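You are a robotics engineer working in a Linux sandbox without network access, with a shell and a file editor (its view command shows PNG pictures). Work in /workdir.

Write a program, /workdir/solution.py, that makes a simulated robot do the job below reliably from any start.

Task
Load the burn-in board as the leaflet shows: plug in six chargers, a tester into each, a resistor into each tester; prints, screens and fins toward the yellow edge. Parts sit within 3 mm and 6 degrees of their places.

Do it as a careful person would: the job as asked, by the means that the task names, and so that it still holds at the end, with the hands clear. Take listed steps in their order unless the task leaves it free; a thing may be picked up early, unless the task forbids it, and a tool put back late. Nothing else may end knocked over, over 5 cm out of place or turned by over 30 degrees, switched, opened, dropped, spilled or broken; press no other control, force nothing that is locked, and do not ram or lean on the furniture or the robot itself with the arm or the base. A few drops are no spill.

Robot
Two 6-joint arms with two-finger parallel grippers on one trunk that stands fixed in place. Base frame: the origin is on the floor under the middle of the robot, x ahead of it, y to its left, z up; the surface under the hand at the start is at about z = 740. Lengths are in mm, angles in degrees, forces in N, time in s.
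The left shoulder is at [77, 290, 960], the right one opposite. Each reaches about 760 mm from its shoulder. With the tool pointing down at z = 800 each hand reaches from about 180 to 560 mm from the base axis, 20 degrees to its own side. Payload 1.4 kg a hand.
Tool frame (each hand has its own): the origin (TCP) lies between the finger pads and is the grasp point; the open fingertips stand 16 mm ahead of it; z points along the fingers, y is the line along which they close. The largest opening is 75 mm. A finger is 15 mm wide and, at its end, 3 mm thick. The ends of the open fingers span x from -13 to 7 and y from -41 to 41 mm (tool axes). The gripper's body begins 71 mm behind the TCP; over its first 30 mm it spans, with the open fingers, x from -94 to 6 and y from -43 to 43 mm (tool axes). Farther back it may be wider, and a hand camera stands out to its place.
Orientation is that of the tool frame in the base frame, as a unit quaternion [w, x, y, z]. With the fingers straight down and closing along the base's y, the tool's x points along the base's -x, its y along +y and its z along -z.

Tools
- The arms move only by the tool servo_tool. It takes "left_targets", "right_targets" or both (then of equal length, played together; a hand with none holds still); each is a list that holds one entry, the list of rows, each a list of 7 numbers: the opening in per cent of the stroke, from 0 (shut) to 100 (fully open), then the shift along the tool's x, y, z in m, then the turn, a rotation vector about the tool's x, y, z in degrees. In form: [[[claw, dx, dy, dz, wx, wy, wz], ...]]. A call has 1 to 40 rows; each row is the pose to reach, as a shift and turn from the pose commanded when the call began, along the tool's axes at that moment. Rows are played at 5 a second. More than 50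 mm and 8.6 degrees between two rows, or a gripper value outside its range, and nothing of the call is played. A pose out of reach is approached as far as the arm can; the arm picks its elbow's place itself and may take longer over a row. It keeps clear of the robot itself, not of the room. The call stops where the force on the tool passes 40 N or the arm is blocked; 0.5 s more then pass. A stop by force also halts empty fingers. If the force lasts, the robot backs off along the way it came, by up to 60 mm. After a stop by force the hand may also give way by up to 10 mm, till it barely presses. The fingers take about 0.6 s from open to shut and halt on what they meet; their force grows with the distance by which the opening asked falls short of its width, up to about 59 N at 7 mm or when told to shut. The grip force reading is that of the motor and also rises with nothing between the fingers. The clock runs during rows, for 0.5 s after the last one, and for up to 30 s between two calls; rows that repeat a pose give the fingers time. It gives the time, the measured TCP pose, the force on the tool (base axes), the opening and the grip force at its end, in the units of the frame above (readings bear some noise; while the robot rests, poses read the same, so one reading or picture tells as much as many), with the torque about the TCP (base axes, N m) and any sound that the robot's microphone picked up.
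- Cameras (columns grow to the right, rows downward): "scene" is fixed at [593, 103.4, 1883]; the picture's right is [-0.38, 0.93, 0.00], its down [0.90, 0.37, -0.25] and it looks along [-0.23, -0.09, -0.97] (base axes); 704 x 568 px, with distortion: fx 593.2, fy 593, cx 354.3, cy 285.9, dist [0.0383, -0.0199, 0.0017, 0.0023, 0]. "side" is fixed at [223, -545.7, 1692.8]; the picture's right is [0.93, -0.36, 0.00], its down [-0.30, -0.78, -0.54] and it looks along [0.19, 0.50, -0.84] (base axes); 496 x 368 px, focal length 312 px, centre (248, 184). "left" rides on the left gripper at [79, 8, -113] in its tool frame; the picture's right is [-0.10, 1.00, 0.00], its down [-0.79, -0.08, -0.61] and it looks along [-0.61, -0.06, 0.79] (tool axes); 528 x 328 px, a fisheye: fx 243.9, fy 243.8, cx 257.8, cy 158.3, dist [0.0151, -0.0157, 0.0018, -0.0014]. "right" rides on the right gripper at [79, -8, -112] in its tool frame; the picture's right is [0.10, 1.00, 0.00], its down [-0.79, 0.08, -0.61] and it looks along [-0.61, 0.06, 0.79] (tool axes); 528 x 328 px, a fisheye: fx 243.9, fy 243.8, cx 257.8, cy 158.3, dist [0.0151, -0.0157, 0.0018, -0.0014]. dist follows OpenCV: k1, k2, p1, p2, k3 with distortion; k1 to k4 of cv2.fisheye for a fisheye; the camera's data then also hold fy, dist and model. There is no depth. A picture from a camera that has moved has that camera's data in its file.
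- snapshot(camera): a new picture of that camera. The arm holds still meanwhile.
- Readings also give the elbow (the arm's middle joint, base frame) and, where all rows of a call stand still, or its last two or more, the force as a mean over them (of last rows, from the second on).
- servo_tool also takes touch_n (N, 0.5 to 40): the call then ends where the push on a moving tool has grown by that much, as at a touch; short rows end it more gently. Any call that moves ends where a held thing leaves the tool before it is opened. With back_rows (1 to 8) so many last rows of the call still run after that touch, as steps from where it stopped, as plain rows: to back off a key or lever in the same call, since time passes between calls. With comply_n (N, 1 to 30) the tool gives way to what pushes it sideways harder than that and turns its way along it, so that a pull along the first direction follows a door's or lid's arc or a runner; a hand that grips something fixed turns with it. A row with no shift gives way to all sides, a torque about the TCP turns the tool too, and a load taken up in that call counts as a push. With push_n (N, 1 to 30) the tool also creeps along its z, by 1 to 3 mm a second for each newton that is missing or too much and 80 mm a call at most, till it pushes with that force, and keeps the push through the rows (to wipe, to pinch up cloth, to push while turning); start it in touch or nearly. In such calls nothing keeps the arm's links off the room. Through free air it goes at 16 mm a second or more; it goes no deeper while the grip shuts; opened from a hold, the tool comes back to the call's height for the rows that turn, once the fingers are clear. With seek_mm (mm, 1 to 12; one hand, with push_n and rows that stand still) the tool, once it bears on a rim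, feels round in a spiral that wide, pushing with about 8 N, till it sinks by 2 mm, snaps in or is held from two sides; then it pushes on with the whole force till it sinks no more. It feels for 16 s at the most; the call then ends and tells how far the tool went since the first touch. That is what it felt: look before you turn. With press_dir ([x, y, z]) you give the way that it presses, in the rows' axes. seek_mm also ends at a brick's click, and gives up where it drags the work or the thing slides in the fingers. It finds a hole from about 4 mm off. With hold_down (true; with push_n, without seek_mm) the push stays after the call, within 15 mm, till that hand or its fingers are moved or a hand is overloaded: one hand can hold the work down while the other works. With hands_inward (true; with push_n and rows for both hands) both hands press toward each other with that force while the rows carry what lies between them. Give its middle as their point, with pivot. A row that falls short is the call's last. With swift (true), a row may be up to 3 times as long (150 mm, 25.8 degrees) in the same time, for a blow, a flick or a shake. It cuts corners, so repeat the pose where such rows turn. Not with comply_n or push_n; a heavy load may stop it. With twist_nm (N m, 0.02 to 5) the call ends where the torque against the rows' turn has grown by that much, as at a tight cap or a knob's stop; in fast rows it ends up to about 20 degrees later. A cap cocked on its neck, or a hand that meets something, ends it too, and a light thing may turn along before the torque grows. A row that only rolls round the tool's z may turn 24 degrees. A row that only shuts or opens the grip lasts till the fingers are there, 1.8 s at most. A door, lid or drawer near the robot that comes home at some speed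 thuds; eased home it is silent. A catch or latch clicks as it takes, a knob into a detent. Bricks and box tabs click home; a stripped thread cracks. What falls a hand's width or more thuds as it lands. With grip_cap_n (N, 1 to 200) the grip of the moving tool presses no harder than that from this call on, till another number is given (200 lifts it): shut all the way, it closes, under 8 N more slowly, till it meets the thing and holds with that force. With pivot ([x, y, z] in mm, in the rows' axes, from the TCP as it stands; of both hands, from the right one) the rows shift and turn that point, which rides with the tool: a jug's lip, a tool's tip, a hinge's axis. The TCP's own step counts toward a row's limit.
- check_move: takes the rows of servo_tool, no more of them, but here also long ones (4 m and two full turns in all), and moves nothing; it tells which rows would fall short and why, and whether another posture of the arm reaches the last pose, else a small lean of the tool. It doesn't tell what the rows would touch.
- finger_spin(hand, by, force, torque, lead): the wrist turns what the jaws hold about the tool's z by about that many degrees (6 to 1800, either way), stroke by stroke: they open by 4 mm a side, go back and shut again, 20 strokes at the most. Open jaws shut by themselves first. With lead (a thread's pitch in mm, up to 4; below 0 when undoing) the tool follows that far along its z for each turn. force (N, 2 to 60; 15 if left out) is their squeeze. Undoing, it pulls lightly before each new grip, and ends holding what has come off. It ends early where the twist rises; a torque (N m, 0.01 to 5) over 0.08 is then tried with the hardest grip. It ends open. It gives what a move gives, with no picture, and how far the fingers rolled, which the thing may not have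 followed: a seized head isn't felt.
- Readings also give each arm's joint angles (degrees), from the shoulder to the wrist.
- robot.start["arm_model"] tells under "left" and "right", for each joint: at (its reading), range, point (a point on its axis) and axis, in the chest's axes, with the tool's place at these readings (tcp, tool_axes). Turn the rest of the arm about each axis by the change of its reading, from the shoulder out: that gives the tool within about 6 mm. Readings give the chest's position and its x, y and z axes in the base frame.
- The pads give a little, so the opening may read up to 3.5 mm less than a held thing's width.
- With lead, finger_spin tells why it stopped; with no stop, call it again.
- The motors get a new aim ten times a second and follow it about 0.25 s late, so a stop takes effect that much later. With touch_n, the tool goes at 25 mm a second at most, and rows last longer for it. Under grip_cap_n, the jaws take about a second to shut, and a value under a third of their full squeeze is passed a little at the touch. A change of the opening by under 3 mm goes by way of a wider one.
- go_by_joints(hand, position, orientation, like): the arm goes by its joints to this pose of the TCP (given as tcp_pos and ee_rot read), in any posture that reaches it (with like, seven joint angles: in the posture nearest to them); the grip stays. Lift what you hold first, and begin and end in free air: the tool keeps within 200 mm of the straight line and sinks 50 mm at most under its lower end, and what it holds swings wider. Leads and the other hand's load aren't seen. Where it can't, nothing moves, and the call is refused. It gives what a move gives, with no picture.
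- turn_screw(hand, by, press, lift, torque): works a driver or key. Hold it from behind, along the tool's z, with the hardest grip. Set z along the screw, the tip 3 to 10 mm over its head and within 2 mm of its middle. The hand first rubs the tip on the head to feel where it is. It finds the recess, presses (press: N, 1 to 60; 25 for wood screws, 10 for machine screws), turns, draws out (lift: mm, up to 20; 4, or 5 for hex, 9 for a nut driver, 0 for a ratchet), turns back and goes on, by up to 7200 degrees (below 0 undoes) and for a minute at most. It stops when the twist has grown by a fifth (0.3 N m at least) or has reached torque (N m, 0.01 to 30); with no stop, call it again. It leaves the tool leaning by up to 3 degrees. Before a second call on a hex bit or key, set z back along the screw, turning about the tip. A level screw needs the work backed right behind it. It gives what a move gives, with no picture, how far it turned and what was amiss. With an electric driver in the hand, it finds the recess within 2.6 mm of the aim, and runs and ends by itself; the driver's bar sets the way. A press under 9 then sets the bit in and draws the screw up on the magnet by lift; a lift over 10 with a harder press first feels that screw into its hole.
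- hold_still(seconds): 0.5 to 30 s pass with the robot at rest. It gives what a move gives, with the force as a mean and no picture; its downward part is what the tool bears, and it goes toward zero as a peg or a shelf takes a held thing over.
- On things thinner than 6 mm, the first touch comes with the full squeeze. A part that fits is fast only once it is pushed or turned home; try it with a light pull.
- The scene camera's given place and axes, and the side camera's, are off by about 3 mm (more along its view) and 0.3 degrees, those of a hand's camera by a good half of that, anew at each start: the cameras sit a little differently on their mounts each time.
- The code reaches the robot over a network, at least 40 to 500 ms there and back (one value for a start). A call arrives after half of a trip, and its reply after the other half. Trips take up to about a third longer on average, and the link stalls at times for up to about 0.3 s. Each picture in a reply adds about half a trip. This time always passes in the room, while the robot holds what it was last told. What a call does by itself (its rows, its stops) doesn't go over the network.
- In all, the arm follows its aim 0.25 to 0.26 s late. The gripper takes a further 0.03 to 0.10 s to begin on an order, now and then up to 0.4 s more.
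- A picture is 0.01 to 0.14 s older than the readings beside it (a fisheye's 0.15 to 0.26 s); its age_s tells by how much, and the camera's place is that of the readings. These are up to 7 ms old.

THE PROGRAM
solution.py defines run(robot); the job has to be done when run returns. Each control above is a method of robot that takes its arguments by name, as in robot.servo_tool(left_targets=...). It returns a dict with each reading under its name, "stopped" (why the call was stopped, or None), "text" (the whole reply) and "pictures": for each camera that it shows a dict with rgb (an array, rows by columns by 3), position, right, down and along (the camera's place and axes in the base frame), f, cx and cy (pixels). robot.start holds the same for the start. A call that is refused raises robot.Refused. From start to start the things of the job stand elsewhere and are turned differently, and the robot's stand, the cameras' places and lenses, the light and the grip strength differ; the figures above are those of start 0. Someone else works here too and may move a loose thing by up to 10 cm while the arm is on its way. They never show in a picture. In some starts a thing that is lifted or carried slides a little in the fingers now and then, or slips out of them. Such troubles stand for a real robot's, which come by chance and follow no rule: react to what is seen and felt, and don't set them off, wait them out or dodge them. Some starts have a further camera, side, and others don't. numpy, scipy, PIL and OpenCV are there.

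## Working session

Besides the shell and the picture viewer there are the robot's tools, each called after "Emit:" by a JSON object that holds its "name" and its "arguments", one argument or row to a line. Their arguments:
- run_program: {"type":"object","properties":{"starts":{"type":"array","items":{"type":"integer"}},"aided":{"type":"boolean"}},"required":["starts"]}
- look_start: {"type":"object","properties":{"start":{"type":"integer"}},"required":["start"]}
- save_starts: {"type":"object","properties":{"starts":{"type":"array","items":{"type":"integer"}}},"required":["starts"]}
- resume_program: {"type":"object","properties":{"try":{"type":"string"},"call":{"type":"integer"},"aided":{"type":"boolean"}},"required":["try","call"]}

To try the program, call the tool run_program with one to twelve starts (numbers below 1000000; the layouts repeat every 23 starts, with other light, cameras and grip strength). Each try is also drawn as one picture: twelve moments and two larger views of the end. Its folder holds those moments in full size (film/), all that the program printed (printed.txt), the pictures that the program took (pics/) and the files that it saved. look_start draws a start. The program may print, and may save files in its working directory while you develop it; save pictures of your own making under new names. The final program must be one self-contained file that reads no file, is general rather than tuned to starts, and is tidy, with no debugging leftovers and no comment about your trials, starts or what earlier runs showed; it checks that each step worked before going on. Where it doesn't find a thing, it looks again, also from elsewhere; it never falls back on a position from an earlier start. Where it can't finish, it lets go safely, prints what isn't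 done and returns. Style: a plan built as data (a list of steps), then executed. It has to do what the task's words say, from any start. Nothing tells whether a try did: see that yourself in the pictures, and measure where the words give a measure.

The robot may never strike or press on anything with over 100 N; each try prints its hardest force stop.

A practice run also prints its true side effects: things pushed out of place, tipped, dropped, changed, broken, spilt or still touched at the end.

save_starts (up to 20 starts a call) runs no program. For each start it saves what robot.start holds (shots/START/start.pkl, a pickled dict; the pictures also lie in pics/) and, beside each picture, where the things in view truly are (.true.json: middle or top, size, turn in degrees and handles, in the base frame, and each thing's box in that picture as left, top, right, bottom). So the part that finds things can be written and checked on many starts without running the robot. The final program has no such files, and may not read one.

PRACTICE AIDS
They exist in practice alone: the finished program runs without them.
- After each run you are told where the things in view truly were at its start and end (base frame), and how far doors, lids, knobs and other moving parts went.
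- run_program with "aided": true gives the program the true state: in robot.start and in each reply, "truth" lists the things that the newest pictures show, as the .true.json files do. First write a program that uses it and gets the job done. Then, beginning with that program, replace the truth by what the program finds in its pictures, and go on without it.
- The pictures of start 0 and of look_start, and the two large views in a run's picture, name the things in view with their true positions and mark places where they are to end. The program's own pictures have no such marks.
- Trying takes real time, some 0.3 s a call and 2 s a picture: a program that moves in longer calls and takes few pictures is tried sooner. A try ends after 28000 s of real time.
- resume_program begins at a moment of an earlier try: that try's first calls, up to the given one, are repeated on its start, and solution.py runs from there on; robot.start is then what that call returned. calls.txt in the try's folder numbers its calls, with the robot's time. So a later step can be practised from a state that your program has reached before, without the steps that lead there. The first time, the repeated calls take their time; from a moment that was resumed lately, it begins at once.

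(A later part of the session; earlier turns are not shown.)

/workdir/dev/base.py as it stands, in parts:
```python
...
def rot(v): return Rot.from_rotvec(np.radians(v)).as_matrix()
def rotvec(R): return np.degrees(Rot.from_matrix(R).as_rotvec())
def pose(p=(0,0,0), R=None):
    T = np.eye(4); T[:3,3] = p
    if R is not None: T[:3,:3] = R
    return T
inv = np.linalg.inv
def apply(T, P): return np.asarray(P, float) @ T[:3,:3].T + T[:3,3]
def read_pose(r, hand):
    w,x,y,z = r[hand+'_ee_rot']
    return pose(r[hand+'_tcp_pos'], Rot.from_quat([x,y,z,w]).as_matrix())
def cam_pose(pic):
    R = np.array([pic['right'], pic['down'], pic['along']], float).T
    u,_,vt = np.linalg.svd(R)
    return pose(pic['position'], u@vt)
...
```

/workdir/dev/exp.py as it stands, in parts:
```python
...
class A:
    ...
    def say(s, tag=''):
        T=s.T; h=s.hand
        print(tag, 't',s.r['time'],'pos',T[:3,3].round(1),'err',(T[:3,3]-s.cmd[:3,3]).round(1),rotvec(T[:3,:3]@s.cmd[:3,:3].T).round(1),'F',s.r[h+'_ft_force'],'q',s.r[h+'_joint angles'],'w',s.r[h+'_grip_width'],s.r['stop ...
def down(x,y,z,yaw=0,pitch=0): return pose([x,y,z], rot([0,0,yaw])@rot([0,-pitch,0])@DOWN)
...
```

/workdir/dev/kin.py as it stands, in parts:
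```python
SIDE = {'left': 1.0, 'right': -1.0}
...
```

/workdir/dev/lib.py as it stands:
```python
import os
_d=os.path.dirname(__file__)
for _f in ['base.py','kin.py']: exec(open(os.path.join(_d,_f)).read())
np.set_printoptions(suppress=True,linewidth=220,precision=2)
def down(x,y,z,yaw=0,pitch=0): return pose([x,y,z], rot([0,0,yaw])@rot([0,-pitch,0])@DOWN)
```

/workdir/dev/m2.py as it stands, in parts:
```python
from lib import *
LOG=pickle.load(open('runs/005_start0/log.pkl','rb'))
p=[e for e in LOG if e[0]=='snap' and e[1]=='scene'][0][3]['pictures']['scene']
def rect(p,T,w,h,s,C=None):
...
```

View /workdir/tmp/a.png

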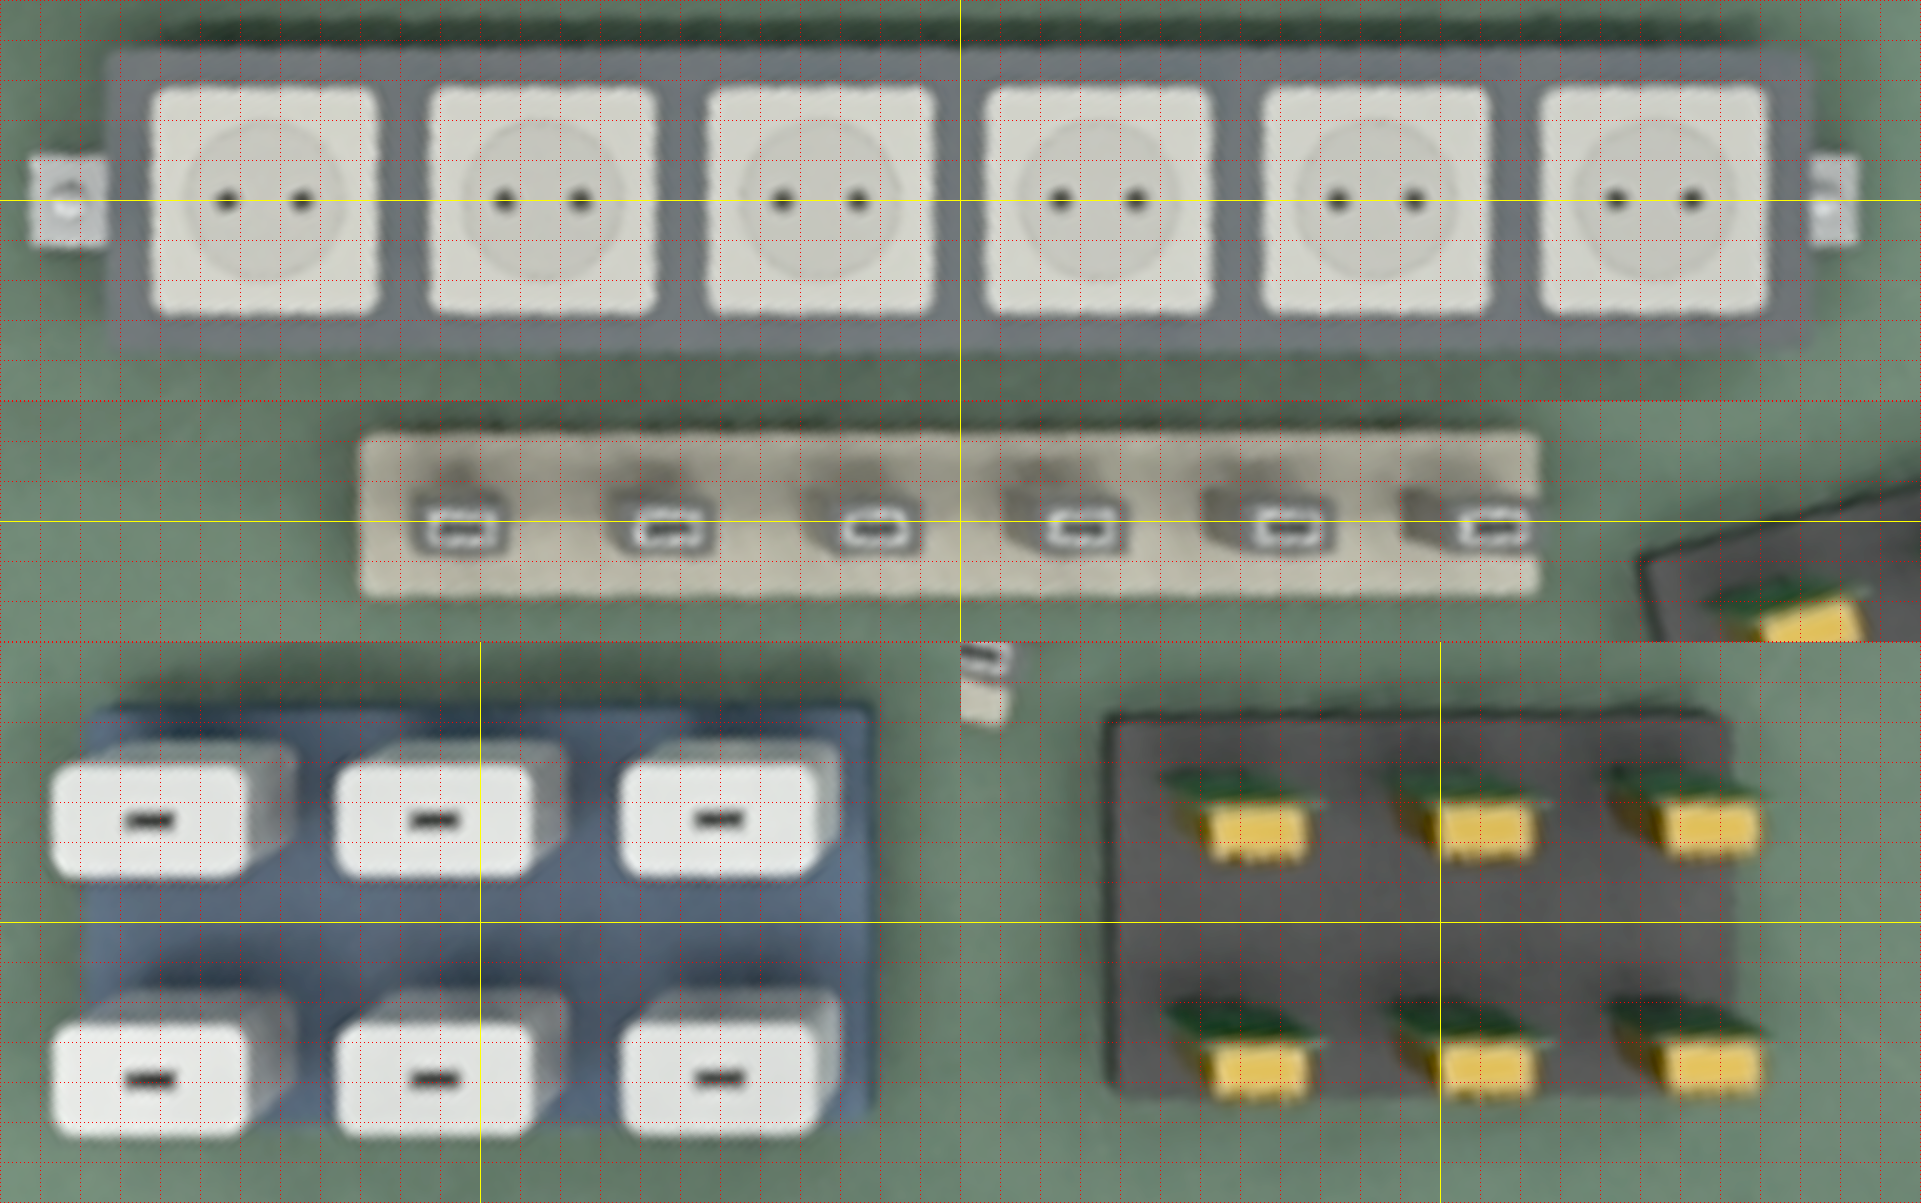

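```bash
cd /workdir; cat > dev/vis.py <<'E'
from scipy.spatial import ConvexHull

TABLE_Z, TABLE_RGB = 740.0, (58, 88, 68)


class Solid:
    """A convex piece: its corners, its colour, and the edges that are looked for."""

    def __init__(self, corners, rgb, edges=()):
        corners = np.asarray(corners, float)
        self.planes = np.unique(ConvexHull(corners).equations.round(6), axis=0)
        self.centre = (corners.min(0) + corners.max(0)) / 2
        self.radius = np.linalg.norm(corners - self.centre, axis=1).max()
        self.corners, self.rgb, self.edges = corners, np.array(rgb, float), list(edges)


def prism(x, y, z0, z1, sx, sy, rgb, r=0.0, step=2.0, weight=1.0):
    """An upright prism over a rectangle with corners of radius r; a thin one is a print."""
    ring = []
    for k, (a, b) in enumerate([(1, 1), (-1, 1), (-1, -1), (1, -1)]):
        for t in np.radians(90 * k + (np.linspace(0, 90, 4) if r else np.zeros(1))):
            ring.append([x + a * (sx / 2 - r) + r * np.cos(t), y + b * (sy / 2 - r) + r * np.sin(t), 0])
    ring, up = np.array(ring), np.array([0, 0, 1.0])
    side = np.roll(ring, -1, 0) - ring
    out = unit(np.cross(side, up))
    edges = []
    for i, p in enumerate(ring):
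        lines = [(p + z1 * up, side[i], out[i], up, False)]
        if z1 - z0 > 0.5:
            lines += [(p + z0 * up, side[i], out[i], -up, False),
                      (p + z0 * up, (z1 - z0) * up, out[i], out[i - 1], r > 0)]
        for a, d, n1, n2, smooth in lines:
            length = np.linalg.norm(d)
            if weight and length > 0.9 and (sx > 0.5 or a[0] < x):
                n = max(1, round(length / step))
                edges += [np.r_[a + d * (k + 0.5) / n, d / length, n1, n2, smooth, weight] for k in range(n)]
    return Solid(np.vstack([ring + z0 * up, ring + z1 * up]), rgb, edges)


def unit(v):
    return v / np.maximum(np.linalg.norm(v, axis=-1, keepdims=True), 1e-9)


class Shape:
    def __init__(self, solids):
        self.solids = solids
        self.edges = np.array([e for s in solids for e in s.edges]).reshape(-1, 14)
        corners = np.vstack([s.corners for s in solids])
        self.centre = (corners.min(0) + corners.max(0)) / 2
        self.radius = np.linalg.norm(corners - self.centre, axis=1).max()


def near_ball(ball, origin, dirs):
    to = ball.centre - origin
    gap = to @ to - ball.radius ** 2
    return np.flatnonzero(dirs @ to > (np.sqrt(gap) if gap > 0 else -np.inf))


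def cast(items, dirs):
    """Follow rays from the camera among items (shape, pose in the camera): depth, colour, item."""
    depth, rgb, who = np.full(len(dirs), np.inf), np.tile(np.array(TABLE_RGB, float), (len(dirs), 1)), np.full(len(dirs), -1)
    for k, (shape, T) in enumerate(items):
        origin, local = -T[:3, 3] @ T[:3, :3], dirs @ T[:3, :3]
        some = near_ball(shape, origin, local)
        local = local[some]
        for solid in shape.solids if len(some) else ():
            sub = near_ball(solid, origin, local)
            if not len(sub):
                continue
            slope = local[sub] @ solid.planes[:, :3].T + 1e-12
            t = -(solid.planes[:, :3] @ origin + solid.planes[:, 3]) / slope
            entry = np.where(slope < 0, t, -np.inf)
            near, ids = entry.max(1), some[sub]
            hit = (near > 0) & (near < np.where(slope > 0, t, np.inf).min(1)) & (near < depth[ids])
            ids = ids[hit]
            depth[ids], who[ids] = near[hit], k
            rgb[ids] = solid.rgb * (0.72 + 0.28 * solid.planes[entry[hit].argmax(1), 2:3])
    return depth, rgb, who


def skew(P):
    return np.cross(np.eye(3), P[..., None, :])


def twist(v):
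    return pose(v[:3], rot(v[3:]))


def untwist(T):
    return np.r_[T[:3, 3], rotvec(T[:3, :3])]


def adjoint(T):
    R = T[:3, :3]
    return np.block([[R, np.radians(skew(T[:3, 3]) @ R)], [np.zeros((3, 3)), R]])


class Picture:
    """One camera picture with its lens."""

    def __init__(self, data):
        self.data, self.pose = data, cam_pose(data)
        self.rgb = np.ascontiguousarray(data['rgb'], np.float32)
        self.linear = (self.rgb / 255) ** GAMMA

    def project(self, P):
        return project(self.data, P)

    def rays(self, uv):
        return rays(self.data, uv)

    def inside(self, P, margin=3):
        uv, (h, w) = self.project(P), self.rgb.shape[:2]
        return ((uv > margin).all(-1) & (uv < [w - 1 - margin, h - 1 - margin]).all(-1)
                & (unit(P)[..., 2] > 0.54))

    def normals(self, P, D):
        uv = self.project(P)
        along = self.project(P + 0.1 * D) - uv
        return uv, unit(along)[:, ::-1] * [1, -1], np.linalg.norm(along, axis=1) * 10

    def gradient(self, P, normal):
        """Pixels that points move along their normals for each mm in the camera's axes."""
        uv = self.project(P)
        return np.stack([((self.project(P + 0.01 * e) - uv) * normal).sum(1) * 100 for e in np.eye(3)], 1)


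GAMMA = 1.0


def sample(image, uv):
    shape = uv.shape[:-1]
    flat = uv.reshape(shape[0], -1, 2).astype(np.float32)
    return cv2.remap(image, flat, None, cv2.INTER_LINEAR, borderMode=cv2.BORDER_REPLICATE).reshape(*shape, -1)


def hues(rgb):
    """Brightness and two colour differences, all as logarithms."""
    r, g, b = np.moveaxis(np.log(np.asarray(rgb, np.float32) + 12), -1, 0)
    return np.stack([(r + g + b) / 3, 2.5 * (r - g), 2 * ((r + g) / 2 - b)], -1)


def visible_edges(pic, items, wanted, masks=()):
    """The edge points of the wanted items that should show, and the colours on their two sides."""
    rows = []
    for k in wanted:
        shape, T = items[k]
        e = shape.edges
        view = -T[:3, 3] @ T[:3, :3] - e[:, :3]
        a, b = (e[:, 6:9] * view).sum(1) > 0, (e[:, 9:12] * view).sum(1) > 0
        ids = np.flatnonzero(np.where(e[:, 12] > 0, a != b, a | b))
        e = e[ids]
        rows.append(np.c_[np.full(len(e), k), e[:, :6], e[:, 13], apply(T, e[:, :3]), e[:, 3:6] @ T[:3, :3].T, ids])
    e = np.vstack(rows)
    e = e[pic.inside(e[:, 8:11])]
    if not len(e):
        return None
    uv, normal, scale = pic.normals(e[:, 8:11], e[:, 11:14])
    probes = uv[:, None] + normal[:, None] * np.array([-1.6, -0.25, 0.25, 1.6])[:, None]
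    depth, rgb, who = cast(items, pic.rays(probes))
    depth, rgb, who = depth.reshape(-1, 4), rgb.reshape(-1, 4, 3), who.reshape(-1, 4)
    distance = np.linalg.norm(e[:, 8:11], axis=1)[:, None]
    own = who == e[:, :1]
    seen = (own & (abs(depth - distance) < 0.015 * distance))[:, 1:3].any(1)
    seen &= (own | (depth > distance - 12)).all(1) & ~np.isin(who, masks).any(1)
    contrast = np.linalg.norm(rgb[:, 2] - rgb[:, 1], axis=1)
    clutter = np.linalg.norm(rgb[:, [0, 3]] - rgb[:, [1, 2]], axis=2).max(1)
    keep = seen & (contrast > 30)
    weight = e[:, 7] * np.where(clutter > 0.3 * contrast, 0.3, 1) * np.minimum(scale, 1) ** 0.5
    return dict(item=e[keep, 0].astype(int), point=e[keep, 1:4], tangent=e[keep, 4:7], weight=weight[keep],
                sides=rgb[keep, 1:3], id=e[keep, 14].astype(int))


def match_edges(pic, uv, normal, sides, reach):
    """Look along each normal for the step between the expected colours: its offset and its worth."""
    t = np.arange(-reach - 2, reach + 2.01, 0.5)
    line = uv[:, None] + normal[:, None] * t[:, None]
    along = (normal[:, ::-1] * [0.7, -0.7])[:, None]
    profile = sum(sample(pic.linear, line + k * along) for k in (-1, 0, 1)) / 3
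    shown = 255 * profile ** (1 / GAMMA)
    step = unit(sides[:, 1] - sides[:, 0])
    value = np.einsum('ntc,nc->nt', profile, step)
    rise = (value[:, 5:-1] + value[:, 4:-2] - value[:, 2:-4] - value[:, 1:-5]) + 0.5 * (value[:, 6:] - value[:, :-6])
    left, mid, right = rise[:, :-2], rise[:, 1:-1], rise[:, 2:]
    height = np.einsum('ntc,nc->nt', shown[:, 7:-1] - shown[:, 1:-7], step)
    seen, want = hues(shown), hues(sides)
    off = (((seen[:, :-8] - want[:, :1]) ** 2 + (seen[:, 8:] - want[:, 1:]) ** 2) * [0.7, 1, 1]).sum(2)
    worth = np.clip(height / 45, 0, None) ** 0.5 * np.exp(-off / 1.5) * (mid >= left) * (mid > right) * (height > 7)
    best = (worth * np.exp(-0.5 * (t[4:-4] / reach) ** 2)).argmax(1)
    i = np.arange(len(uv)), best
    shift = 0.25 * (left[i] - right[i]) / np.minimum(left[i] - 2 * mid[i] + right[i], -1e-9)
    return t[4:-4][best] + np.clip(shift, -0.5, 0.5), np.minimum(height[i] / 45, 1) * (worth[i] > 0.12)


def fit_edges(pic, items, wanted, place, spread, masks=(), reaches=(6, 3, 1.5), start=None):
    """Fit parameters, with a prior of the given spread about zero, so that edges meet the picture's.

    place(x) gives for each wanted item its pose in the camera and that pose's own twist per parameter.
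    """
    x = np.zeros(len(spread)) if start is None else start.copy()
    items, prior = list(items), np.diag(1 / np.asarray(spread, float) ** 2)
    for reach in reaches:
        for k, (T, _) in zip(wanted, place(x)):
            items[k] = items[k][0], T
        e = visible_edges(pic, items, wanted, masks)
        if e is None or len(e['item']) < 10:
            return None
        groups = [np.flatnonzero(e['item'] == k) for k in wanted]
        P, D, J = np.zeros_like(e['point']), np.zeros_like(e['point']), np.zeros((len(e['item']), len(x)))
        for turn in range(6):
            placed = place(x)
            for g, (T, _) in zip(groups, placed):
                P[g], D[g] = apply(T, e['point'][g]), e['tangent'][g] @ T[:3, :3].T
            if turn % 3 == 0:
                uv, normal, _ = pic.normals(P, D)
                offset, worth = match_edges(pic, uv, normal, e['sides'], reach)
                found = uv + normal * offset[:, None]
            miss = ((found - pic.project(P)) * normal).sum(1)
            slope = pic.gradient(P, normal)
            for g, (T, M) in zip(groups, placed):
                a = slope[g] @ T[:3, :3]
                J[g] = np.c_[a, np.radians(np.cross(e['point'][g], a))] @ M
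            scale = reach * (0.45 if turn < 2 else 0.25)
            w = (e['weight'] * worth / (0.3 + 0.7 * scale)) ** 2 / (1 + (miss / scale) ** 2)
            H = (J.T * w) @ J + prior
            x += np.linalg.solve(H, (J.T * w) @ miss - prior @ x)
    good = (worth > 0) & (abs(miss) < 0.8)
    return dict(x=x, cov=inv(H), good=np.array([good[g].sum() for g in groups]), count=np.array([len(g) for g in groups]),
                e=e, miss=miss, worth=worth, found=found, normal=normal, J=J, w=w, P=P, slope=slope, H=H)


def fit_colours(pic, items, wanted, masks, spread, rounds=7, tries=500):
    """The shift and turn of the camera by which the wanted items' colours best meet the picture's."""
    h, w = pic.rgb.shape[:2]
    grid = np.stack(np.meshgrid(np.arange(1, w, 3), np.arange(1, h, 3)), -1)
    dirs = pic.rays(grid)
    hidden = cast([items[k] for k in masks], dirs)[2] >= 0
    free = cv2.resize((~hidden & (dirs[:, 2] > 0.52)).reshape(grid.shape[:2]).astype(np.float32), (w, h))
    free[[0, -1]] = free[:, [0, -1]] = 0
    depth, rgb, who = cast([items[k] for k in wanted], dirs)
    on = np.flatnonzero((who >= 0) & (dirs[:, 2] > 0.52))
    if len(on) < 60:
        return np.zeros(6)
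    rng = np.random.default_rng(0)
    kinds, kind = np.unique(rgb[on].round(-1), axis=0, return_inverse=True)
    chance = np.bincount(kind.ravel())[kind.ravel()] ** -0.5
    on = rng.choice(on, 350, p=chance / chance.sum())
    P, want = dirs[on] * depth[on, None], hues(rgb[on])
    seen, spread = hues(pic.rgb), np.asarray(spread, float)
    guesses = np.vstack([np.zeros(6), rng.normal(size=(4 * tries, 6)) * spread])
    for blur in np.geomspace(4, 1, rounds):
        image = np.dstack([cv2.GaussianBlur(seen, (0, 0), blur), free])
        moved = np.einsum('gni,gij->gnj', P - guesses[:, None, :3], rot(guesses[:, 3:]))
        got = sample(image, pic.project(moved))
        gap = got[..., :3] - want
        gap[..., 0] -= np.clip((gap[..., 0] * got[..., 3]).mean(1, keepdims=True), -0.3, 0.3)
        cost = (got[..., 3] * (np.minimum((gap ** 2).sum(2), 0.8) - 0.35)).mean(1) + 0.001 * ((guesses / spread) ** 2).sum(1)
        elite = guesses[np.argsort(cost)[:20]]
        a, b, c = rng.integers(20, size=(3, tries))
        guesses = np.vstack([elite, elite[a // 2] + 0.5 * (elite[b] - elite[c]) + 0.02 * spread * rng.normal(size=(tries, 6))])
    return elite[0]
E
cat > dev/geo.py <<'E'
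G = dict(sh=33, sw=76, sl=430, pl=56, ph=0.3, yz1=8, yz0=0.3, hole=5.4,
         ch=52, cw=46, cd=26, cr=5, bw=35, bz0=37, bz1=46, slw=13, sld=5.4,
         th=41, tw=24, td=14, scw=20, scz0=4, scz1=32, siw=16, siz0=6, siz1=30, rimw=16, rimd=8.5, tpw=12.6, tpd=5.2,
         rh=41, rpz0=4, rpx=6.2, rpw=30, gx=-0.5, gd=12, gw=22, gz0=5, gz1=39, fw=18, fd=9,
         cth=24, ctw=196, ctd=104, rah=17, raw=294, rad=40, rth=17, rtw=154, rtd=95)
def shapes(G):
    g = type('g', (), G)
    ys = 175 - 70 * np.arange(6)
    S = {}
    S['board'] = Shape([prism(0, 0, 0, g.sh, g.sw, g.sl, (44, 51, 58), step=8, weight=0.7),
                 prism(-g.sw/2 - 0.05, 0, g.yz0, g.yz1, 0.1, g.sl, (100, 85, 14), step=6)]
                + [prism(0, y, g.sh, g.sh + 0.05, g.pl, g.pl, (150, 153, 147), r=3, step=4) for y in ys]
                + [prism(0, y + d, g.sh, g.sh + 0.1, g.hole, g.hole, (25, 25, 25), r=g.hole/2-0.01) for y in ys for d in (-9.5, 9.5)])
    S['charger'] = Shape([prism(0, 0, 0, g.ch, g.cd, g.cw, (170, 175, 176), r=g.cr),
                 prism(-g.cd/2 - 0.05, 0, g.bz0, g.bz1, 0.1, g.bw, (125, 160, 50), step=1.5),
                 prism(0, 0, g.ch, g.ch + 0.05, g.sld, g.slw, (60, 60, 60))]
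                + [prism(0, d, -19, 0, 4, 4, (130, 130, 130), r=1.99, weight=0) for d in (-9.5, 9.5)])
    plug = prism(0, 0, -12, 0, 4.5, 12, (120, 120, 120), weight=0)
    S['tester'] = Shape([prism(0, 0, 0, g.th, g.td, g.tw, (36, 39, 42)),
                 prism(-g.td/2 - 0.05, 0, g.scz0, g.scz1, 0.1, g.scw, (55, 115, 155), step=1.5),
                 prism(-g.td/2 - 0.1, 0, g.siz0, g.siz1, 0.1, g.siw, (120, 165, 185), step=1.5),
                 prism(0, 0, g.th, g.th + 0.05, g.rimd, g.rimw, (110, 115, 115), step=1.5),
                 prism(0, 0, g.th, g.th + 0.1, g.tpd, g.tpw, (8, 8, 8), step=1.5), plug])
    S['resistor'] = Shape([prism(g.gx, 0, g.gz0, g.gz1, g.gd, g.gw, (105, 82, 14), step=1.5),
                 prism(g.rpx, 0, g.rpz0, g.rh, 1.6, g.rpw, (10, 60, 28), step=1.5),
                 prism(0, 0, 0, g.gz0, g.fd, g.fw, (12, 12, 13), step=1.5), plug])
    S['chargers'] = Shape([prism(0, 0, 0, g.cth, g.ctd, g.ctw, (32, 54, 84), step=4)])
    S['testers'] = Shape([prism(0, 0, 0, g.rah, g.rad, g.raw, (118, 117, 100), step=4)])
    S['resistors'] = Shape([prism(0, 0, 0, g.rth, g.rtd, g.rtw, (36, 37, 38), step=4)])
    return S
SLOTS = {'board': [(0, 175 - 70 * k) for k in range(6)],
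         'chargers': [(x, y) for x in (-31, 31) for y in (68, 0, -68)],
         'testers': [(0, 125 - 50 * k) for k in range(6)],
         'resistors': [(x, y) for x in (-29, 29) for y in (55, 0, -55)]}
def gripper(width):
    w = width / 2
    solids = [Solid([(x, y, z) for x in (-94, 8) for y in (-46, 46) for z in (-70, -150)], (35, 35, 35))]
    for s in (-1, 1):
        solids.append(Solid([(x, s * (w + y), z) for x, y, z in FINGER], (35, 35, 35)))
    return Shape(solids)
FINGER = [(x, y, 16) for x in (7, -8) for y in (0, 3)] + [(x, y, -60) for x in (-10, -70) for y in (0, 30)]
E
sed -i "s/\['base.py','kin.py'\]/['base.py','kin.py','vis.py','geo.py']/" dev/lib.py
cat > dev/g1.py <<'E'
from lib import *
LOG=pickle.load(open('runs/005_start0/log.pkl','rb'))
S=[e for e in LOG if e[0]=='snap' and e[1] in SIDE]
out=[]
for e in [S[13],S[-15],S[-13],S[-5]]:
    h=e[1]; p=e[3]['pictures'][h]; X=inv(read_pose(e[4],h))@cam_pose(p); w=e[4][h+'_grip_width']
    im=cv2.resize((255*(p['rgb'][...,::-1]/255.)**.6).astype(np.uint8),None,fx=3,fy=3,interpolation=cv2.INTER_CUBIC)
    for s in (-1,1):
        for x in range(-80,11,10):
            for z in range(-80,21,10):
                u=project(p,apply(inv(X),[x,s*w/2,z]))*3+1; cv2.circle(im,tuple(u.round().astype(int)),2,(0,0,255) if x and z else (0,255,255),-1)
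    for u in range(100,440,20): cv2.putText(im,str(u),(u*3+1,315),0,.45,(255,255,0)); cv2.line(im,(u*3+1,300),(u*3+1,984),(150,120,0))
    for v in range(120,328,20): cv2.putText(im,str(v),(305,v*3),0,.45,(255,255,0)); cv2.line(im,(300,v*3+1),(1320,v*3+1),(150,120,0))
    out.append(im[300:,300:1290]); print(w)
cv2.imwrite('tmp/a.png',np.vstack([np.hstack(out[:2]),np.hstack(out[2:])]))
E
python3 dev/g1.py
```

```text
75.0
30.0
0.0
75.0
```

View /workdir/tmp/a.png

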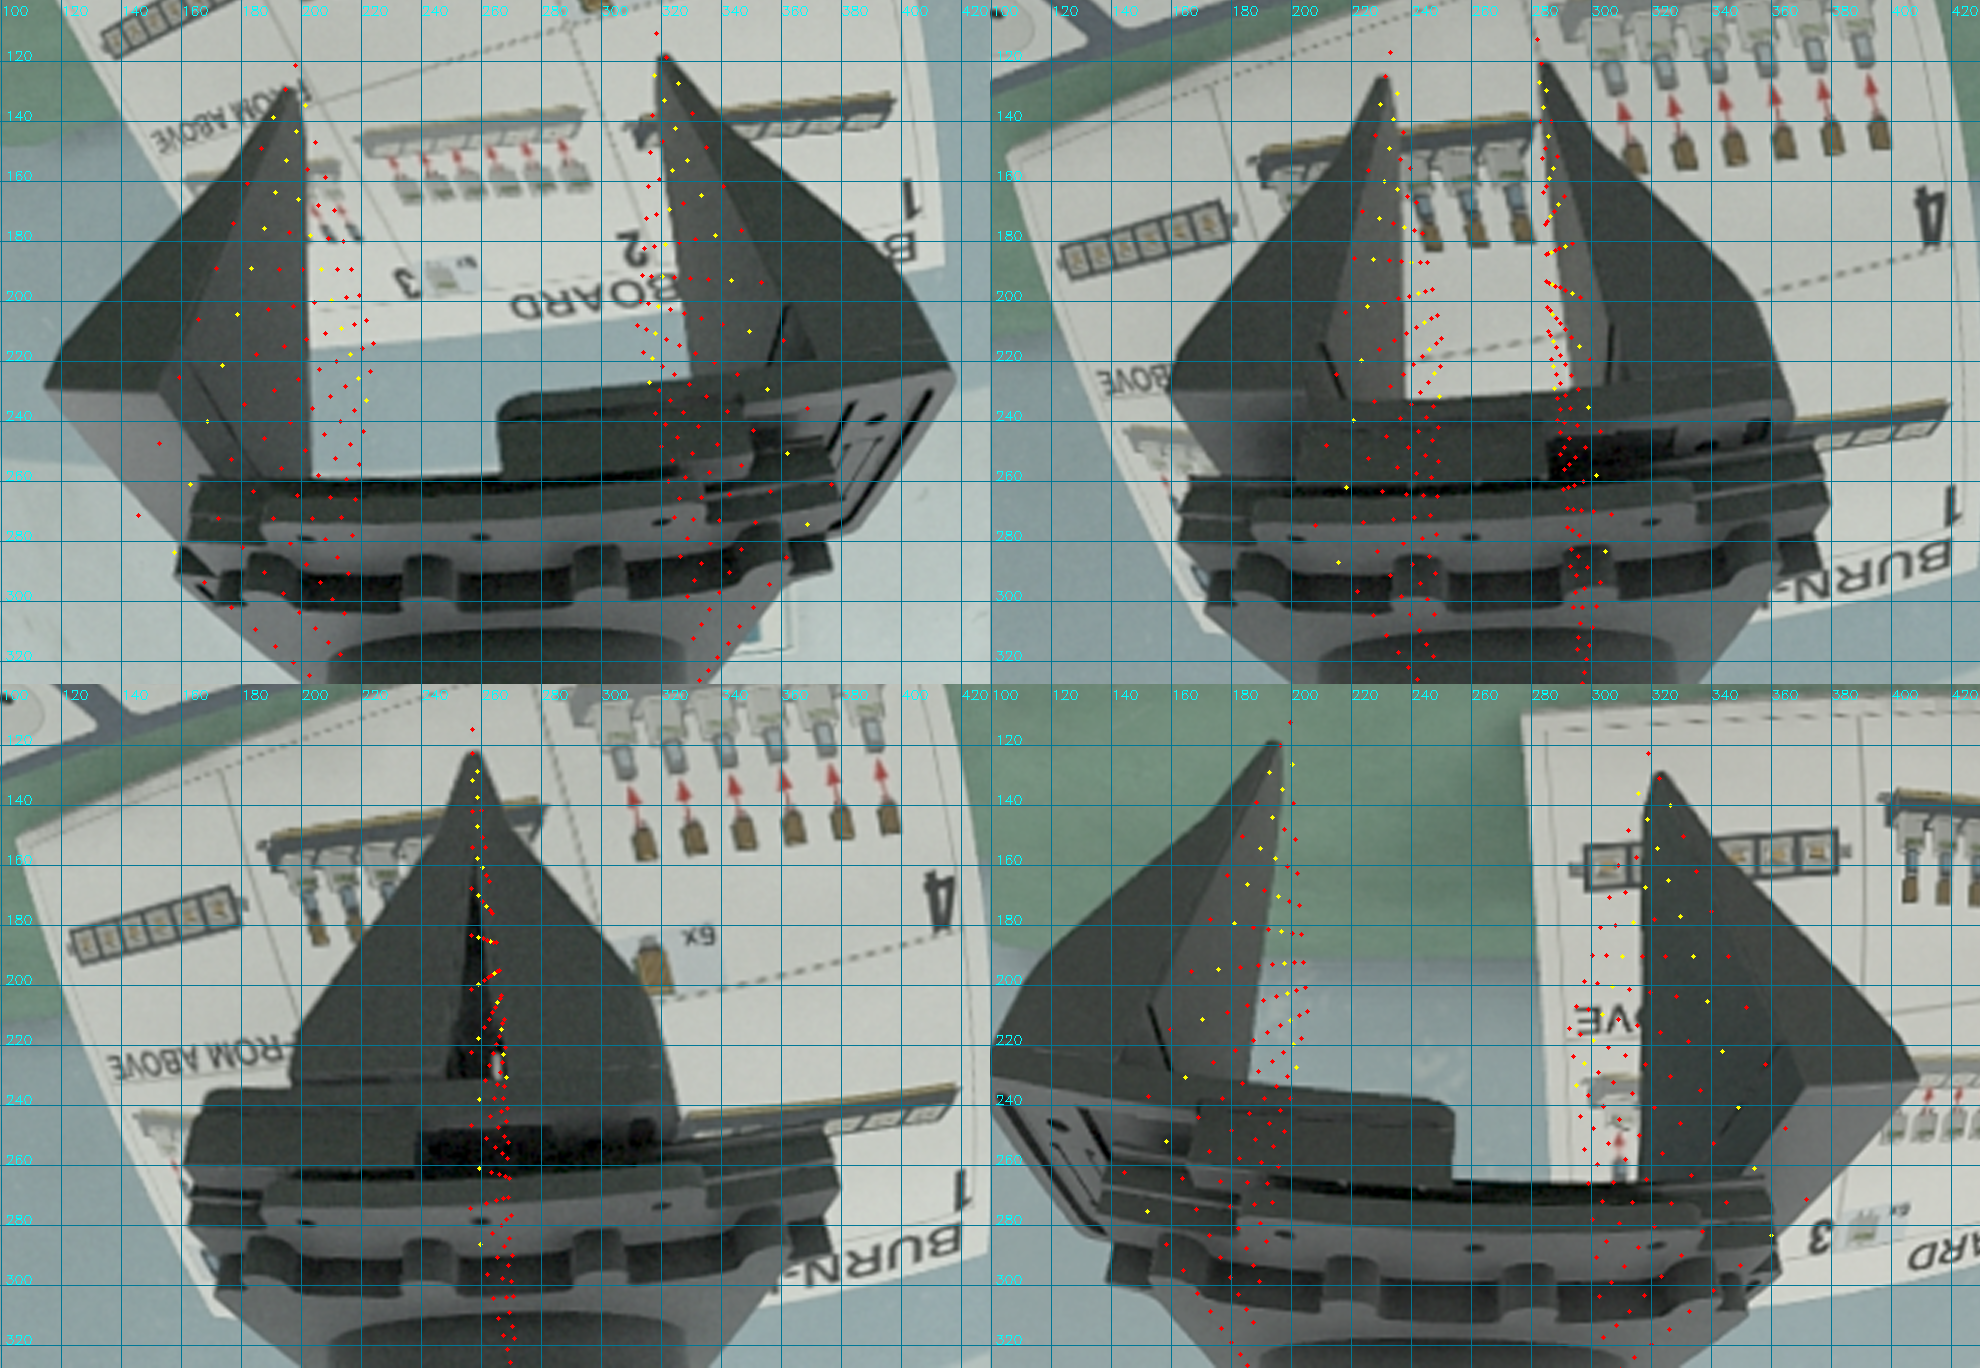

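```bash
cd /workdir; cat > dev/g2.py <<'E'
from lib import *
from scipy.optimize import least_squares
St=[pickle.load(open(f'shots/{i}/start.pkl','rb')) for i in range(33)]
for h in SIDE:
    X=np.array([untwist(inv(read_pose(s,h))@cam_pose(s['pictures'][h])) for s in St]); print(h,X.mean(0),X.std(0))
    ref=St[0]['pictures'][h]['rgb'][255:325,190:330].mean(2).astype(np.float32)
    o=[]
    for s in St[:12]:
        g=s['pictures'][h]['rgb'][245:328,175:345].mean(2).astype(np.float32)
        m=cv2.matchTemplate(g,ref[:55],cv2.TM_CCOEFF_NORMED); o.append(np.unravel_index(m.argmax(),m.shape))
    print((np.array(o)-[10,15]).T)
    if h=='left': XL=twist(X.mean(0))
p=St[0]['pictures']['left']
for name,obs in dict(outer=[(-1,75,114,228),(-1,30,160,223),(-1,0,196,221)],inner=[(-1,75,152,230),(-1,30,209,226)],pad=[(-1,75,163,221),(-1,30,210,214),(1,75,363,202),(1,30,307,208)],
   tip=[(-1,75,197,128),(-1,30,231.5,124),(1,30,284.5,120),(1,75,320,117)], o2=[(1,75,400,188),(1,30,350,192),(1,0,313,195)],o3=[(1,75,417,223),(1,30,367,232),(1,0,326,240)],
   back=[(-1,75,202,220),(-1,30,238,218),(1,75,329,212),(1,30,292,214)]).items():
    r=least_squares(lambda v:np.concatenate([project(p,apply(inv(XL),[v[0],s*(w/2+v[1]),v[2]]))-[a,b] for s,w,a,b in obs]),[0,0,-30]); print(name,r.x,r.fun)
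E
python3 dev/g2.py
```

```text
left [  78.88    7.85 -112.5   -28.45  -31.39   91.78] [0.62 0.67 0.15 0.07 0.07 0.07]
[[ 0 12  8 13 14  5  6  9  5  9  9  8]
 [ 0  0  1 -2 -4  1  0 -3  4 -3  1  1]]
right [  78.78   -7.86 -112.04  -30.58  -27.73   81.11] [0.92 1.   0.15 0.07 0.06 0.07]
[[  0  -2   2  -4 -10  -2  -1   2  -3   1  -7 -10]
 [  0  -4  -3  -3  -1   1  -5  -2  -2  -3  -1  -6]]
outer [  9.99  21.65 -59.7 ] [ 0.28 -4.96 -0.11  1.27  0.11  3.13]
inner [ 11.98   0.72 -63.01] [ 0.04 -2.05  0.04  1.91]
pad [  0.68   5.87 -48.07] [-1.92 -4.61 -1.53  1.53 -3.83  1.86  0.76  1.38]
tip [ 3.46  2.24 23.12] [-0.13 -0.21 -1.15  0.34 -0.3  -0.27 -0.99  0.36]
o2 [  9.98  22.29 -49.41] [-0.29 -1.62  0.2   0.4   0.01  1.12]
o3 [  5.82  24.71 -66.4 ] [ 0.62  0.67 -0.81  1.03  0.35 -1.63]
back [-39.54   2.13 -18.16] [-0.19 -0.39 -1.57  0.36 -1.48 -0.55 -0.29  0.8 ]
```

```bash
cd /workdir; python3 - <<'E'
s=open('dev/geo.py').read()
i=s.index('def gripper')
s=s[:i]+'''F = dict(ty=2.5, tz=14., oy=22., oz=-52., bx=-1., cx=-40.)
def gripper(width, F=F):
    f = type('f', (), F)
    grey = (42, 43, 43)
    solids = [Solid([(x, y, z) for x in (-60, 14) for y in (-48, 48) for z in (-62, -90)], grey),
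              Solid([(x, y, z) for x in (-25, 0) for y in (-40, 40) for z in (-44, -90)], grey)]
    for s in (-1, 1):
        c = np.array([(6, f.ty, f.tz), (10, f.oy, f.oz), (f.bx, 0, 12), (f.cx, 0, -25), (6, 0, 16),
                      (12, 0, -65), (12, 26, -68), (-80, 0, -68), (-80, 20, -68)], float)
        c[:, 1] = s * (c[:, 1] + width / 2)
        edges = [np.r_[c[a] + t * (c[a + 1] - c[a]), unit(c[a + 1] - c[a]), 1, 0, 0, 1, 0, 0, 0, 1]
                 for a in (0, 2) for t in np.linspace(0.03, 0.35 if a == 0 else 0.9, 20)]
        solids.append(Solid(c, grey, edges))
    return Shape(solids)
'''
open('dev/geo.py','w').write(s)
E
cat >> dev/lib.py <<'E'
def draw(pic,r,z=3,crop=None):
    im=cv2.resize((255*(pic.rgb[...,::-1]/255.)**.7).astype(np.uint8),None,fx=z,fy=z,interpolation=cv2.INTER_CUBIC)
    if r is not None:
        for u,m,w in zip(pic.project(r['P']),r['miss'],r['worth']):
            cv2.circle(im,tuple((16*((u+.5)*z-.5)).round().astype(int)),12+2*z,(0,255,0) if w>0 and abs(m)<.4 else (0,255,255) if w>0 and abs(m)<.8 else (0,0,255),-1,cv2.LINE_AA,4)
    if crop: im=im[crop[1]*z:crop[3]*z,crop[0]*z:crop[2]*z]
    return im[::-1,::-1].copy()
def sheet(ims,n,name='tmp/a.png'):
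    ims=list(ims)
    while len(ims)%n: ims.append(ims[0]*0)
    cv2.imwrite(name,np.vstack([np.hstack(ims[i:i+n]) for i in range(0,len(ims),n)]))
E
cat > dev/g3.py <<'E'
from lib import *
import time
V=[]
for run,n in [('004',22),('005',999)]:
    LOG=pickle.load(open(f'runs/{run}_start0/log.pkl','rb'))
    S=[e for e in LOG if e[0]=='snap' and e[1] in SIDE][:n]
    if run=='005': S=S[:15]+S[-12:]
    V+=S
W={'board':pose([591,-28,740]),'testers':pose([503,-76,740],rot([0,0,-2])),'chargers':pose([488.3,351,740],rot([0,0,-15])),'resistors':pose([455,-337,740],rot([0,0,12]))}
TOP={'testers':'rah','chargers':'cth','resistors':'rth'}
def scene(SH,G,C,e):
    h=e[1]; X=inv(read_pose(e[4],h))@cam_pose(e[3]['pictures'][h])
    items=[(gripper(e[4][h+'_grip_width']),inv(X))]; own={}
    for k,T in W.items():
        own[k]=[len(items)]; items.append((SH[k],inv(C)@T))
        if k!='board':
            for s in SLOTS[k]: own[k].append(len(items)); items.append((SH[k[:-1]],inv(C)@T@pose([*s,G[TOP[k]]])))
    return items,own
def fit(pic,items,want,reaches,ps=1):
    def place(x):
        Ci=inv(twist(x[:6])); o=[]
        for i,k in enumerate(want):
            T=Ci@items[k][1]; M=np.zeros((6,len(x)))
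            if i: T=T@twist(x[6*i:6*i+6]); M[:,6*i:6*i+6]=np.eye(6)
            M[:,:6]=-adjoint(inv(T)); o.append((T,M))
        return o
    return fit_edges(pic,items,want,place,[8,8,8,3,3,3]+[.5*ps,.5*ps,.02,.1,.1,1.5*ps]*(len(want)-1),[0],reaches)
if __name__=='__main__':
    SH=shapes(G); out=[]; ims=[]
    for i,e in enumerate(V):
        pic=Picture(e[3]['pictures'][e[1]])
        for k in W:
            c=apply(inv(pic.pose)@W[k],[0,0,40])
            if np.linalg.norm(c)>(300 if k=='board' else 270) or unit(c)[2]<.72 or not pic.inside(c[None])[0]: continue
            items,own=scene(SH,G,pic.pose,e); t=time.time()
            x=fit_colours(pic,items,own[k],[0],[6,6,6,2.5,2.5,2.5]); C=pic.pose@twist(x); t1=time.time()
            items,own=scene(SH,G,C,e); r=fit(pic,items,own[k],(5,3,2),.3)
            if r is None: continue
            C=C@twist(r['x'][:6]); print(i,e[1],k,x,untwist(inv(pic.pose)@C),r['good'].sum(),r['count'].sum(),round(t1-t,1),round(time.time()-t1,1))
            out.append((i,k,C)); ims.append(draw(pic,r,1))
    pickle.dump(out,open('tmp/ba0.pkl','wb')); sheet(ims[:24],4)
E
python3 dev/g3.py
```

```text
0 left chargers [ 6.36  9.54  0.02  2.31 -4.94  4.56] [19.45  8.08  1.19  2.01 -7.66  3.67] 1087 1205 0.5 0.1
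1 left chargers [ 6.66 13.25  0.09  3.64 -4.72  3.86] [17.37  9.27  1.51  2.41 -8.    3.73] 1053 1113 0.4 0.1
2 left chargers [ 6.57  0.28 -0.58  2.78 -4.96  4.37] [18.15  2.31  1.26  3.49 -8.08  3.28] 895 937 0.4 0.1
3 left chargers [ 3.66  7.82 -5.8   3.28 -2.6   6.  ] [16.35 12.95 -1.76  4.66 -5.82  5.13] 753 819 0.4 0.1
7 left board [10.61  5.4  -6.28 -0.38 -2.14  4.93] [23.7  14.81  2.05  2.02 -5.85  5.37] 520 631 0.4 0.1
8 left board [2.72 0.01 1.16 4.96 1.42 6.57] [14.05 -1.07 14.99  4.21 -2.12  6.65] 166 332 0.4 0.1
9 left board [ -4.29  -7.4  -15.46  12.03   4.44   8.74] [ 31.83 -18.5    0.43   8.9   -4.23   7.96] 487 622 0.4 0.1
10 left board [-0.51 10.16 15.27 -6.71  2.8   4.12] [-8.57  8.07 22.18 -7.01  2.72  5.62] 34 366 0.4 0.0
13 right resistors [-1.47  2.14 -1.79  0.35 -1.64  6.55] [ 9.08  7.36  0.48  1.71 -3.91  5.28] 523 1116 0.4 0.1
14 right resistors [ 0.56  7.22 -3.53  1.53 -0.75  5.18] [10.96 11.31  1.36  2.69 -4.02  5.32] 489 1052 0.4 0.1
15 right resistors [ 1.08  0.91  2.49  0.54 -2.47  6.43] [ 8.1   4.52  0.65  0.57 -3.93  5.52] 384 1088 0.4 0.1
16 right resistors [ 8.81 -6.99  0.53  4.67  5.98 -1.01] [ 51.1   -9.1  -14.79   3.38  -2.64   5.47] 140 362 0.4 0.1
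17 right resistors [-0.96  5.7  -5.03  1.68 -0.43  6.05] [12.55  4.79  2.66  1.95 -3.92  5.38] 512 1019 0.4 0.2
18 right board [ 2.69  3.59  6.43  0.92 -3.68  4.01] [ 9.69  4.94  9.43  1.03 -4.85  4.25] 509 644 0.5 0.1
18 right testers [-0.27  7.09  9.17  1.7  -2.73  5.01] [ 8.96  1.35  2.9  -0.52 -5.14  4.15] 949 1609 0.4 0.2
19 right board [  3.72 -18.12   8.41   4.37  -4.59   3.26] [  8.99 -12.05   8.35   5.61  -5.77   3.36] 495 637 0.4 0.1
19 right testers [  3.06 -14.19   2.39   4.23  -4.73   3.36] [  8.21 -12.86   2.07   4.46  -6.05   3.24] 895 1601 0.4 0.2
20 right board [ 7.58 -0.32  7.1   1.25 -4.79  4.46] [ 8.18 -2.61  7.13  0.57 -4.9   4.22] 593 737 0.4 0.1
20 right testers [ 4.65  1.63  2.37  1.04 -4.63  4.41] [ 7.04 -2.76  0.99 -0.4  -5.09  4.1 ] 859 1591 0.4 0.1
21 right board [ 9.65 -0.55  5.33  1.15 -5.42  4.21] [ 7.97 -2.65  7.14  0.66 -4.95  4.19] 568 717 0.4 0.1
21 right testers [ 5.17 -0.94  3.72  0.67 -4.74  4.44] [ 6.74 -3.01  1.13 -0.32 -5.13  4.09] 859 1583 0.4 0.2
23 left chargers [ 2.23  1.27  0.43  1.84 -3.65  2.9 ] [12.8   1.    5.29  2.08 -7.12  2.79] 950 1137 0.4 0.1
24 left chargers [ 4.61 -4.32  0.46  2.86 -3.7   4.8 ] [15.39  0.58  1.82  4.19 -6.77  4.75] 607 803 0.4 0.1
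25 left chargers [ 3.83 -7.07  8.79 -2.89 -2.86  2.04] [13.28 -2.87 10.   -1.8  -6.02  1.7 ] 665 944 0.5 0.1
26 left chargers [ 7.05  1.17 -0.11  1.51 -4.86  3.8 ] [15.    2.3   3.44  2.   -7.16  2.77] 905 1104 0.4 0.1
29 left board [18.93  0.54  4.39  5.45 -3.37  8.35] [29.84 -2.25  4.98  4.42 -6.01  7.5 ] 564 631 0.4 0.1
30 left board [ 5.07 -6.97  1.6   2.84  0.74  7.42] [30.79  0.55  7.78  4.71 -5.16  7.86] 438 545 0.4 0.1
30 left testers [19.83 -6.59 -3.9   0.36 -2.02  8.27] [28.63  3.7   4.97  4.04 -5.17  7.86] 684 1429 0.4 0.1
31 left board [ 8.61 -4.9   4.48  3.88 -1.2   8.66] [32.84 -1.1  11.03  4.82 -5.93  8.16] 246 328 0.3 0.0
31 left testers [ 9.97 -6.55 -3.18  1.46  0.67  8.44] [28.23 -0.47  5.48  3.49 -5.27  8.17] 591 1261 0.4 0.1
32 left board [11.66 -2.46  4.95  4.89 -2.22  5.48] [28.95 -4.19  1.01  4.11 -6.56  4.88] 325 432 0.4 0.1
32 left testers [  3.89 -10.58  -7.22   0.79   0.52   7.71] [22.62 -1.95 -2.14  2.94 -5.34  6.04] 246 562 0.4 0.1
33 left board [ 6.99  2.91 -0.09  3.92 -1.92  7.02] [27.07  5.19  4.32  4.58 -5.64  6.69] 441 567 0.4 0.1
33 left testers [  9.06  -7.71 -12.59  -0.62  -0.59   7.23] [24.87  1.26  0.32  2.27 -5.77  6.76] 840 1471 0.4 0.1
34 left board [-11.05 -12.36  10.94   3.84 -11.71  -0.12] [-21.44 -11.11  18.66   4.9   -9.67   1.79] 87 469 0.4 0.0
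36 left board [12.95  0.23 -1.96  4.27 -2.37  7.85] [28.66 -0.8   4.84  4.49 -5.88  6.7 ] 576 646 0.4 0.1
37 right resistors [-2.09  1.52 -3.38  0.94 -1.76  7.06] [11.35  5.    2.03  1.94 -4.29  5.48] 772 1261 0.4 0.1
38 right resistors [ 8.8   9.44 -4.64  2.13 -2.43  5.47] [13.7   4.28  3.44  1.92 -4.11  5.39] 558 1002 0.4 0.1
39 right resistors [ 1.85 11.   -1.34  2.91 -1.37  6.43] [11.52  4.76  2.06  1.66 -4.14  5.68] 640 1087 0.4 0.1
40 right resistors [-2.11 -1.85 -2.8  -0.11 -0.86  3.15] [ 7.85  2.49  4.11  1.54 -3.8   3.88] 323 965 0.5 0.1
41 right resistors [ 6.43  4.77 -0.24  0.48 -1.79  7.73] [11.1   2.14  5.7   0.58 -3.08  7.07] 435 929 0.4 0.1
42 right resistors [ -7.58  28.39  24.2  -14.86   0.04  -3.48] [ -7.68  26.53  23.43 -14.15   0.18  -3.77] 4 114 0.4 0.0
45 right board [ 5.82 -1.6   7.58  1.65 -3.87  3.83] [ 8.93 -1.83  7.92  1.56 -4.53  3.51] 553 572 0.4 0.1
46 right board [ 5.36 -2.31  6.86  1.37 -3.78  3.54] [11.32 -0.96  7.57  1.58 -4.64  3.51] 462 519 0.5 0.1
46 right testers [ 5.37 -2.26  3.89  0.03 -3.6   4.1 ] [ 9.32  0.56  3.75  0.53 -4.88  3.62] 660 1365 0.4 0.2
47 right testers [ 5.48 -6.54  3.38  0.3  -3.41  5.21] [ 7.55 -0.73  6.72  1.36 -3.51  5.14] 634 1269 0.4 0.2
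48 right testers [ 8.48  3.31  0.15  1.16 -5.16  3.82] [ 7.56 -5.46  3.85 -0.29 -4.3   4.42] 717 1441 0.4 0.2
```

```bash
cd /workdir; cat > dev/g4.py <<'E'
from g3 import *
import lib,sys
lib.GAMMA=float(sys.argv[1])
out=[o for o in pickle.load(open('tmp/ba0.pkl','rb')) if o[0] not in (10,16,34,42,20,21)]
G=dict(G); keys=[k for k in G if k not in('ph',)]
pics={i:Picture(V[i][3]['pictures'][V[i][1]]) for i,_,_ in out}
G0=dict(G)
for it in range(8):
    SH=shapes(G); dS={}
    for k in keys:
        S2=shapes({**G,k:G[k]+1e-5})
        dS[k]={id(SH[n]):(S2[n].edges[:,:3]-SH[n].edges[:,:3])*1e5 if S2[n].edges.shape==SH[n].edges.shape else 0*SH[n].edges[:,:3] for n in SH}
    n=len(keys)+1; H=np.eye(n)/9; b=np.r_[[(G0[k]-G[k])/9 for k in keys],0]; H[-1,-1]=1; ims=[]; st={}
    for j,(i,k,C) in enumerate(out):
        items,own=scene(SH,G,C,V[i]); pic=pics[i]
        r=fit(pic,items,own[k],(4,) if it<2 else (2.5,) if it<4 else (1.5,),.3 if it<3 else 1)
        out[j]=(i,k,C@twist(r['x'][:6])); e=r['e']; B=np.zeros((len(e['id']),n))
        for m in own[k]:
            g=np.flatnonzero(e['item']==m); a=r['slope'][g]@items[m][1][:3,:3]
            for c,key in enumerate(keys):
                B[g,c]=(a*dS[key][id(items[m][0])][e['id'][g]]).sum(1)
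                if m!=own[k][0] and key==TOP[k]: B[g,c]=a[:,2]
        s=e['sides'].sum(2); B[:,-1]=(s[:,0]-s[:,1])/s.sum(1)
        w=r['w']; JB=(r['J'].T*w)@B; H+=(B.T*w)@B-JB.T@r['cov']@JB; b+=(B.T*w)@r['miss']
        st.setdefault(k,[]).append(np.where(r['worth']>0,abs(r['miss']),9))
        if it==7 and (i,k) in [(26,'chargers'),(47,'testers'),(39,'resistors'),(29,'board')]: ims.append(draw(pic,r,3,(90,0,420,190)))
    d=np.linalg.solve(H,b)
    for c,key in enumerate(keys): G[key]+=d[c]
    print(it,'bias',d[-1].round(2),{k:(np.median(np.concatenate(v)).round(3),(np.concatenate(v)<.8).mean().round(2)) for k,v in st.items()}) if it in (0,7) else 0
print({k:round(float(v),2) for k,v in G.items()}); sheet(ims,2)
pickle.dump(out,open('tmp/ba1.pkl','wb'))
E
python3 dev/g4.py 1 | sed 's/np.float64//g'; python3 dev/g4.py 2.2 | sed 's/np.float64//g'
```

```text
0 bias 0.13 {'chargers': ((0.241), (0.85)), 'board': ((0.249), (0.82)), 'resistors': ((0.86), (0.49)), 'testers': ((0.786), (0.5))}
0 bias -0.18 {'chargers': ((0.254), (0.86)), 'board': ((0.317), (0.79)), 'resistors': ((1.076), (0.45)), 'testers': ((0.788), (0.5))}Traceback (most recent call last):
  File "/workdir/dev/g4.py", line 17, in <module>
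    out[j]=(i,k,C@twist(r['x'][:6])); e=r['e']; B=np.zeros((len(e['id']),n))
                        ~^^^^^
TypeError: 'NoneType' object is not subscriptable
Traceback (most recent call last):
  File "/workdir/dev/g4.py", line 17, in <module>
    out[j]=(i,k,C@twist(r['x'][:6])); e=r['e']; B=np.zeros((len(e['id']),n))
                        ~^^^^^
TypeError: 'NoneType' object is not subscriptable
```

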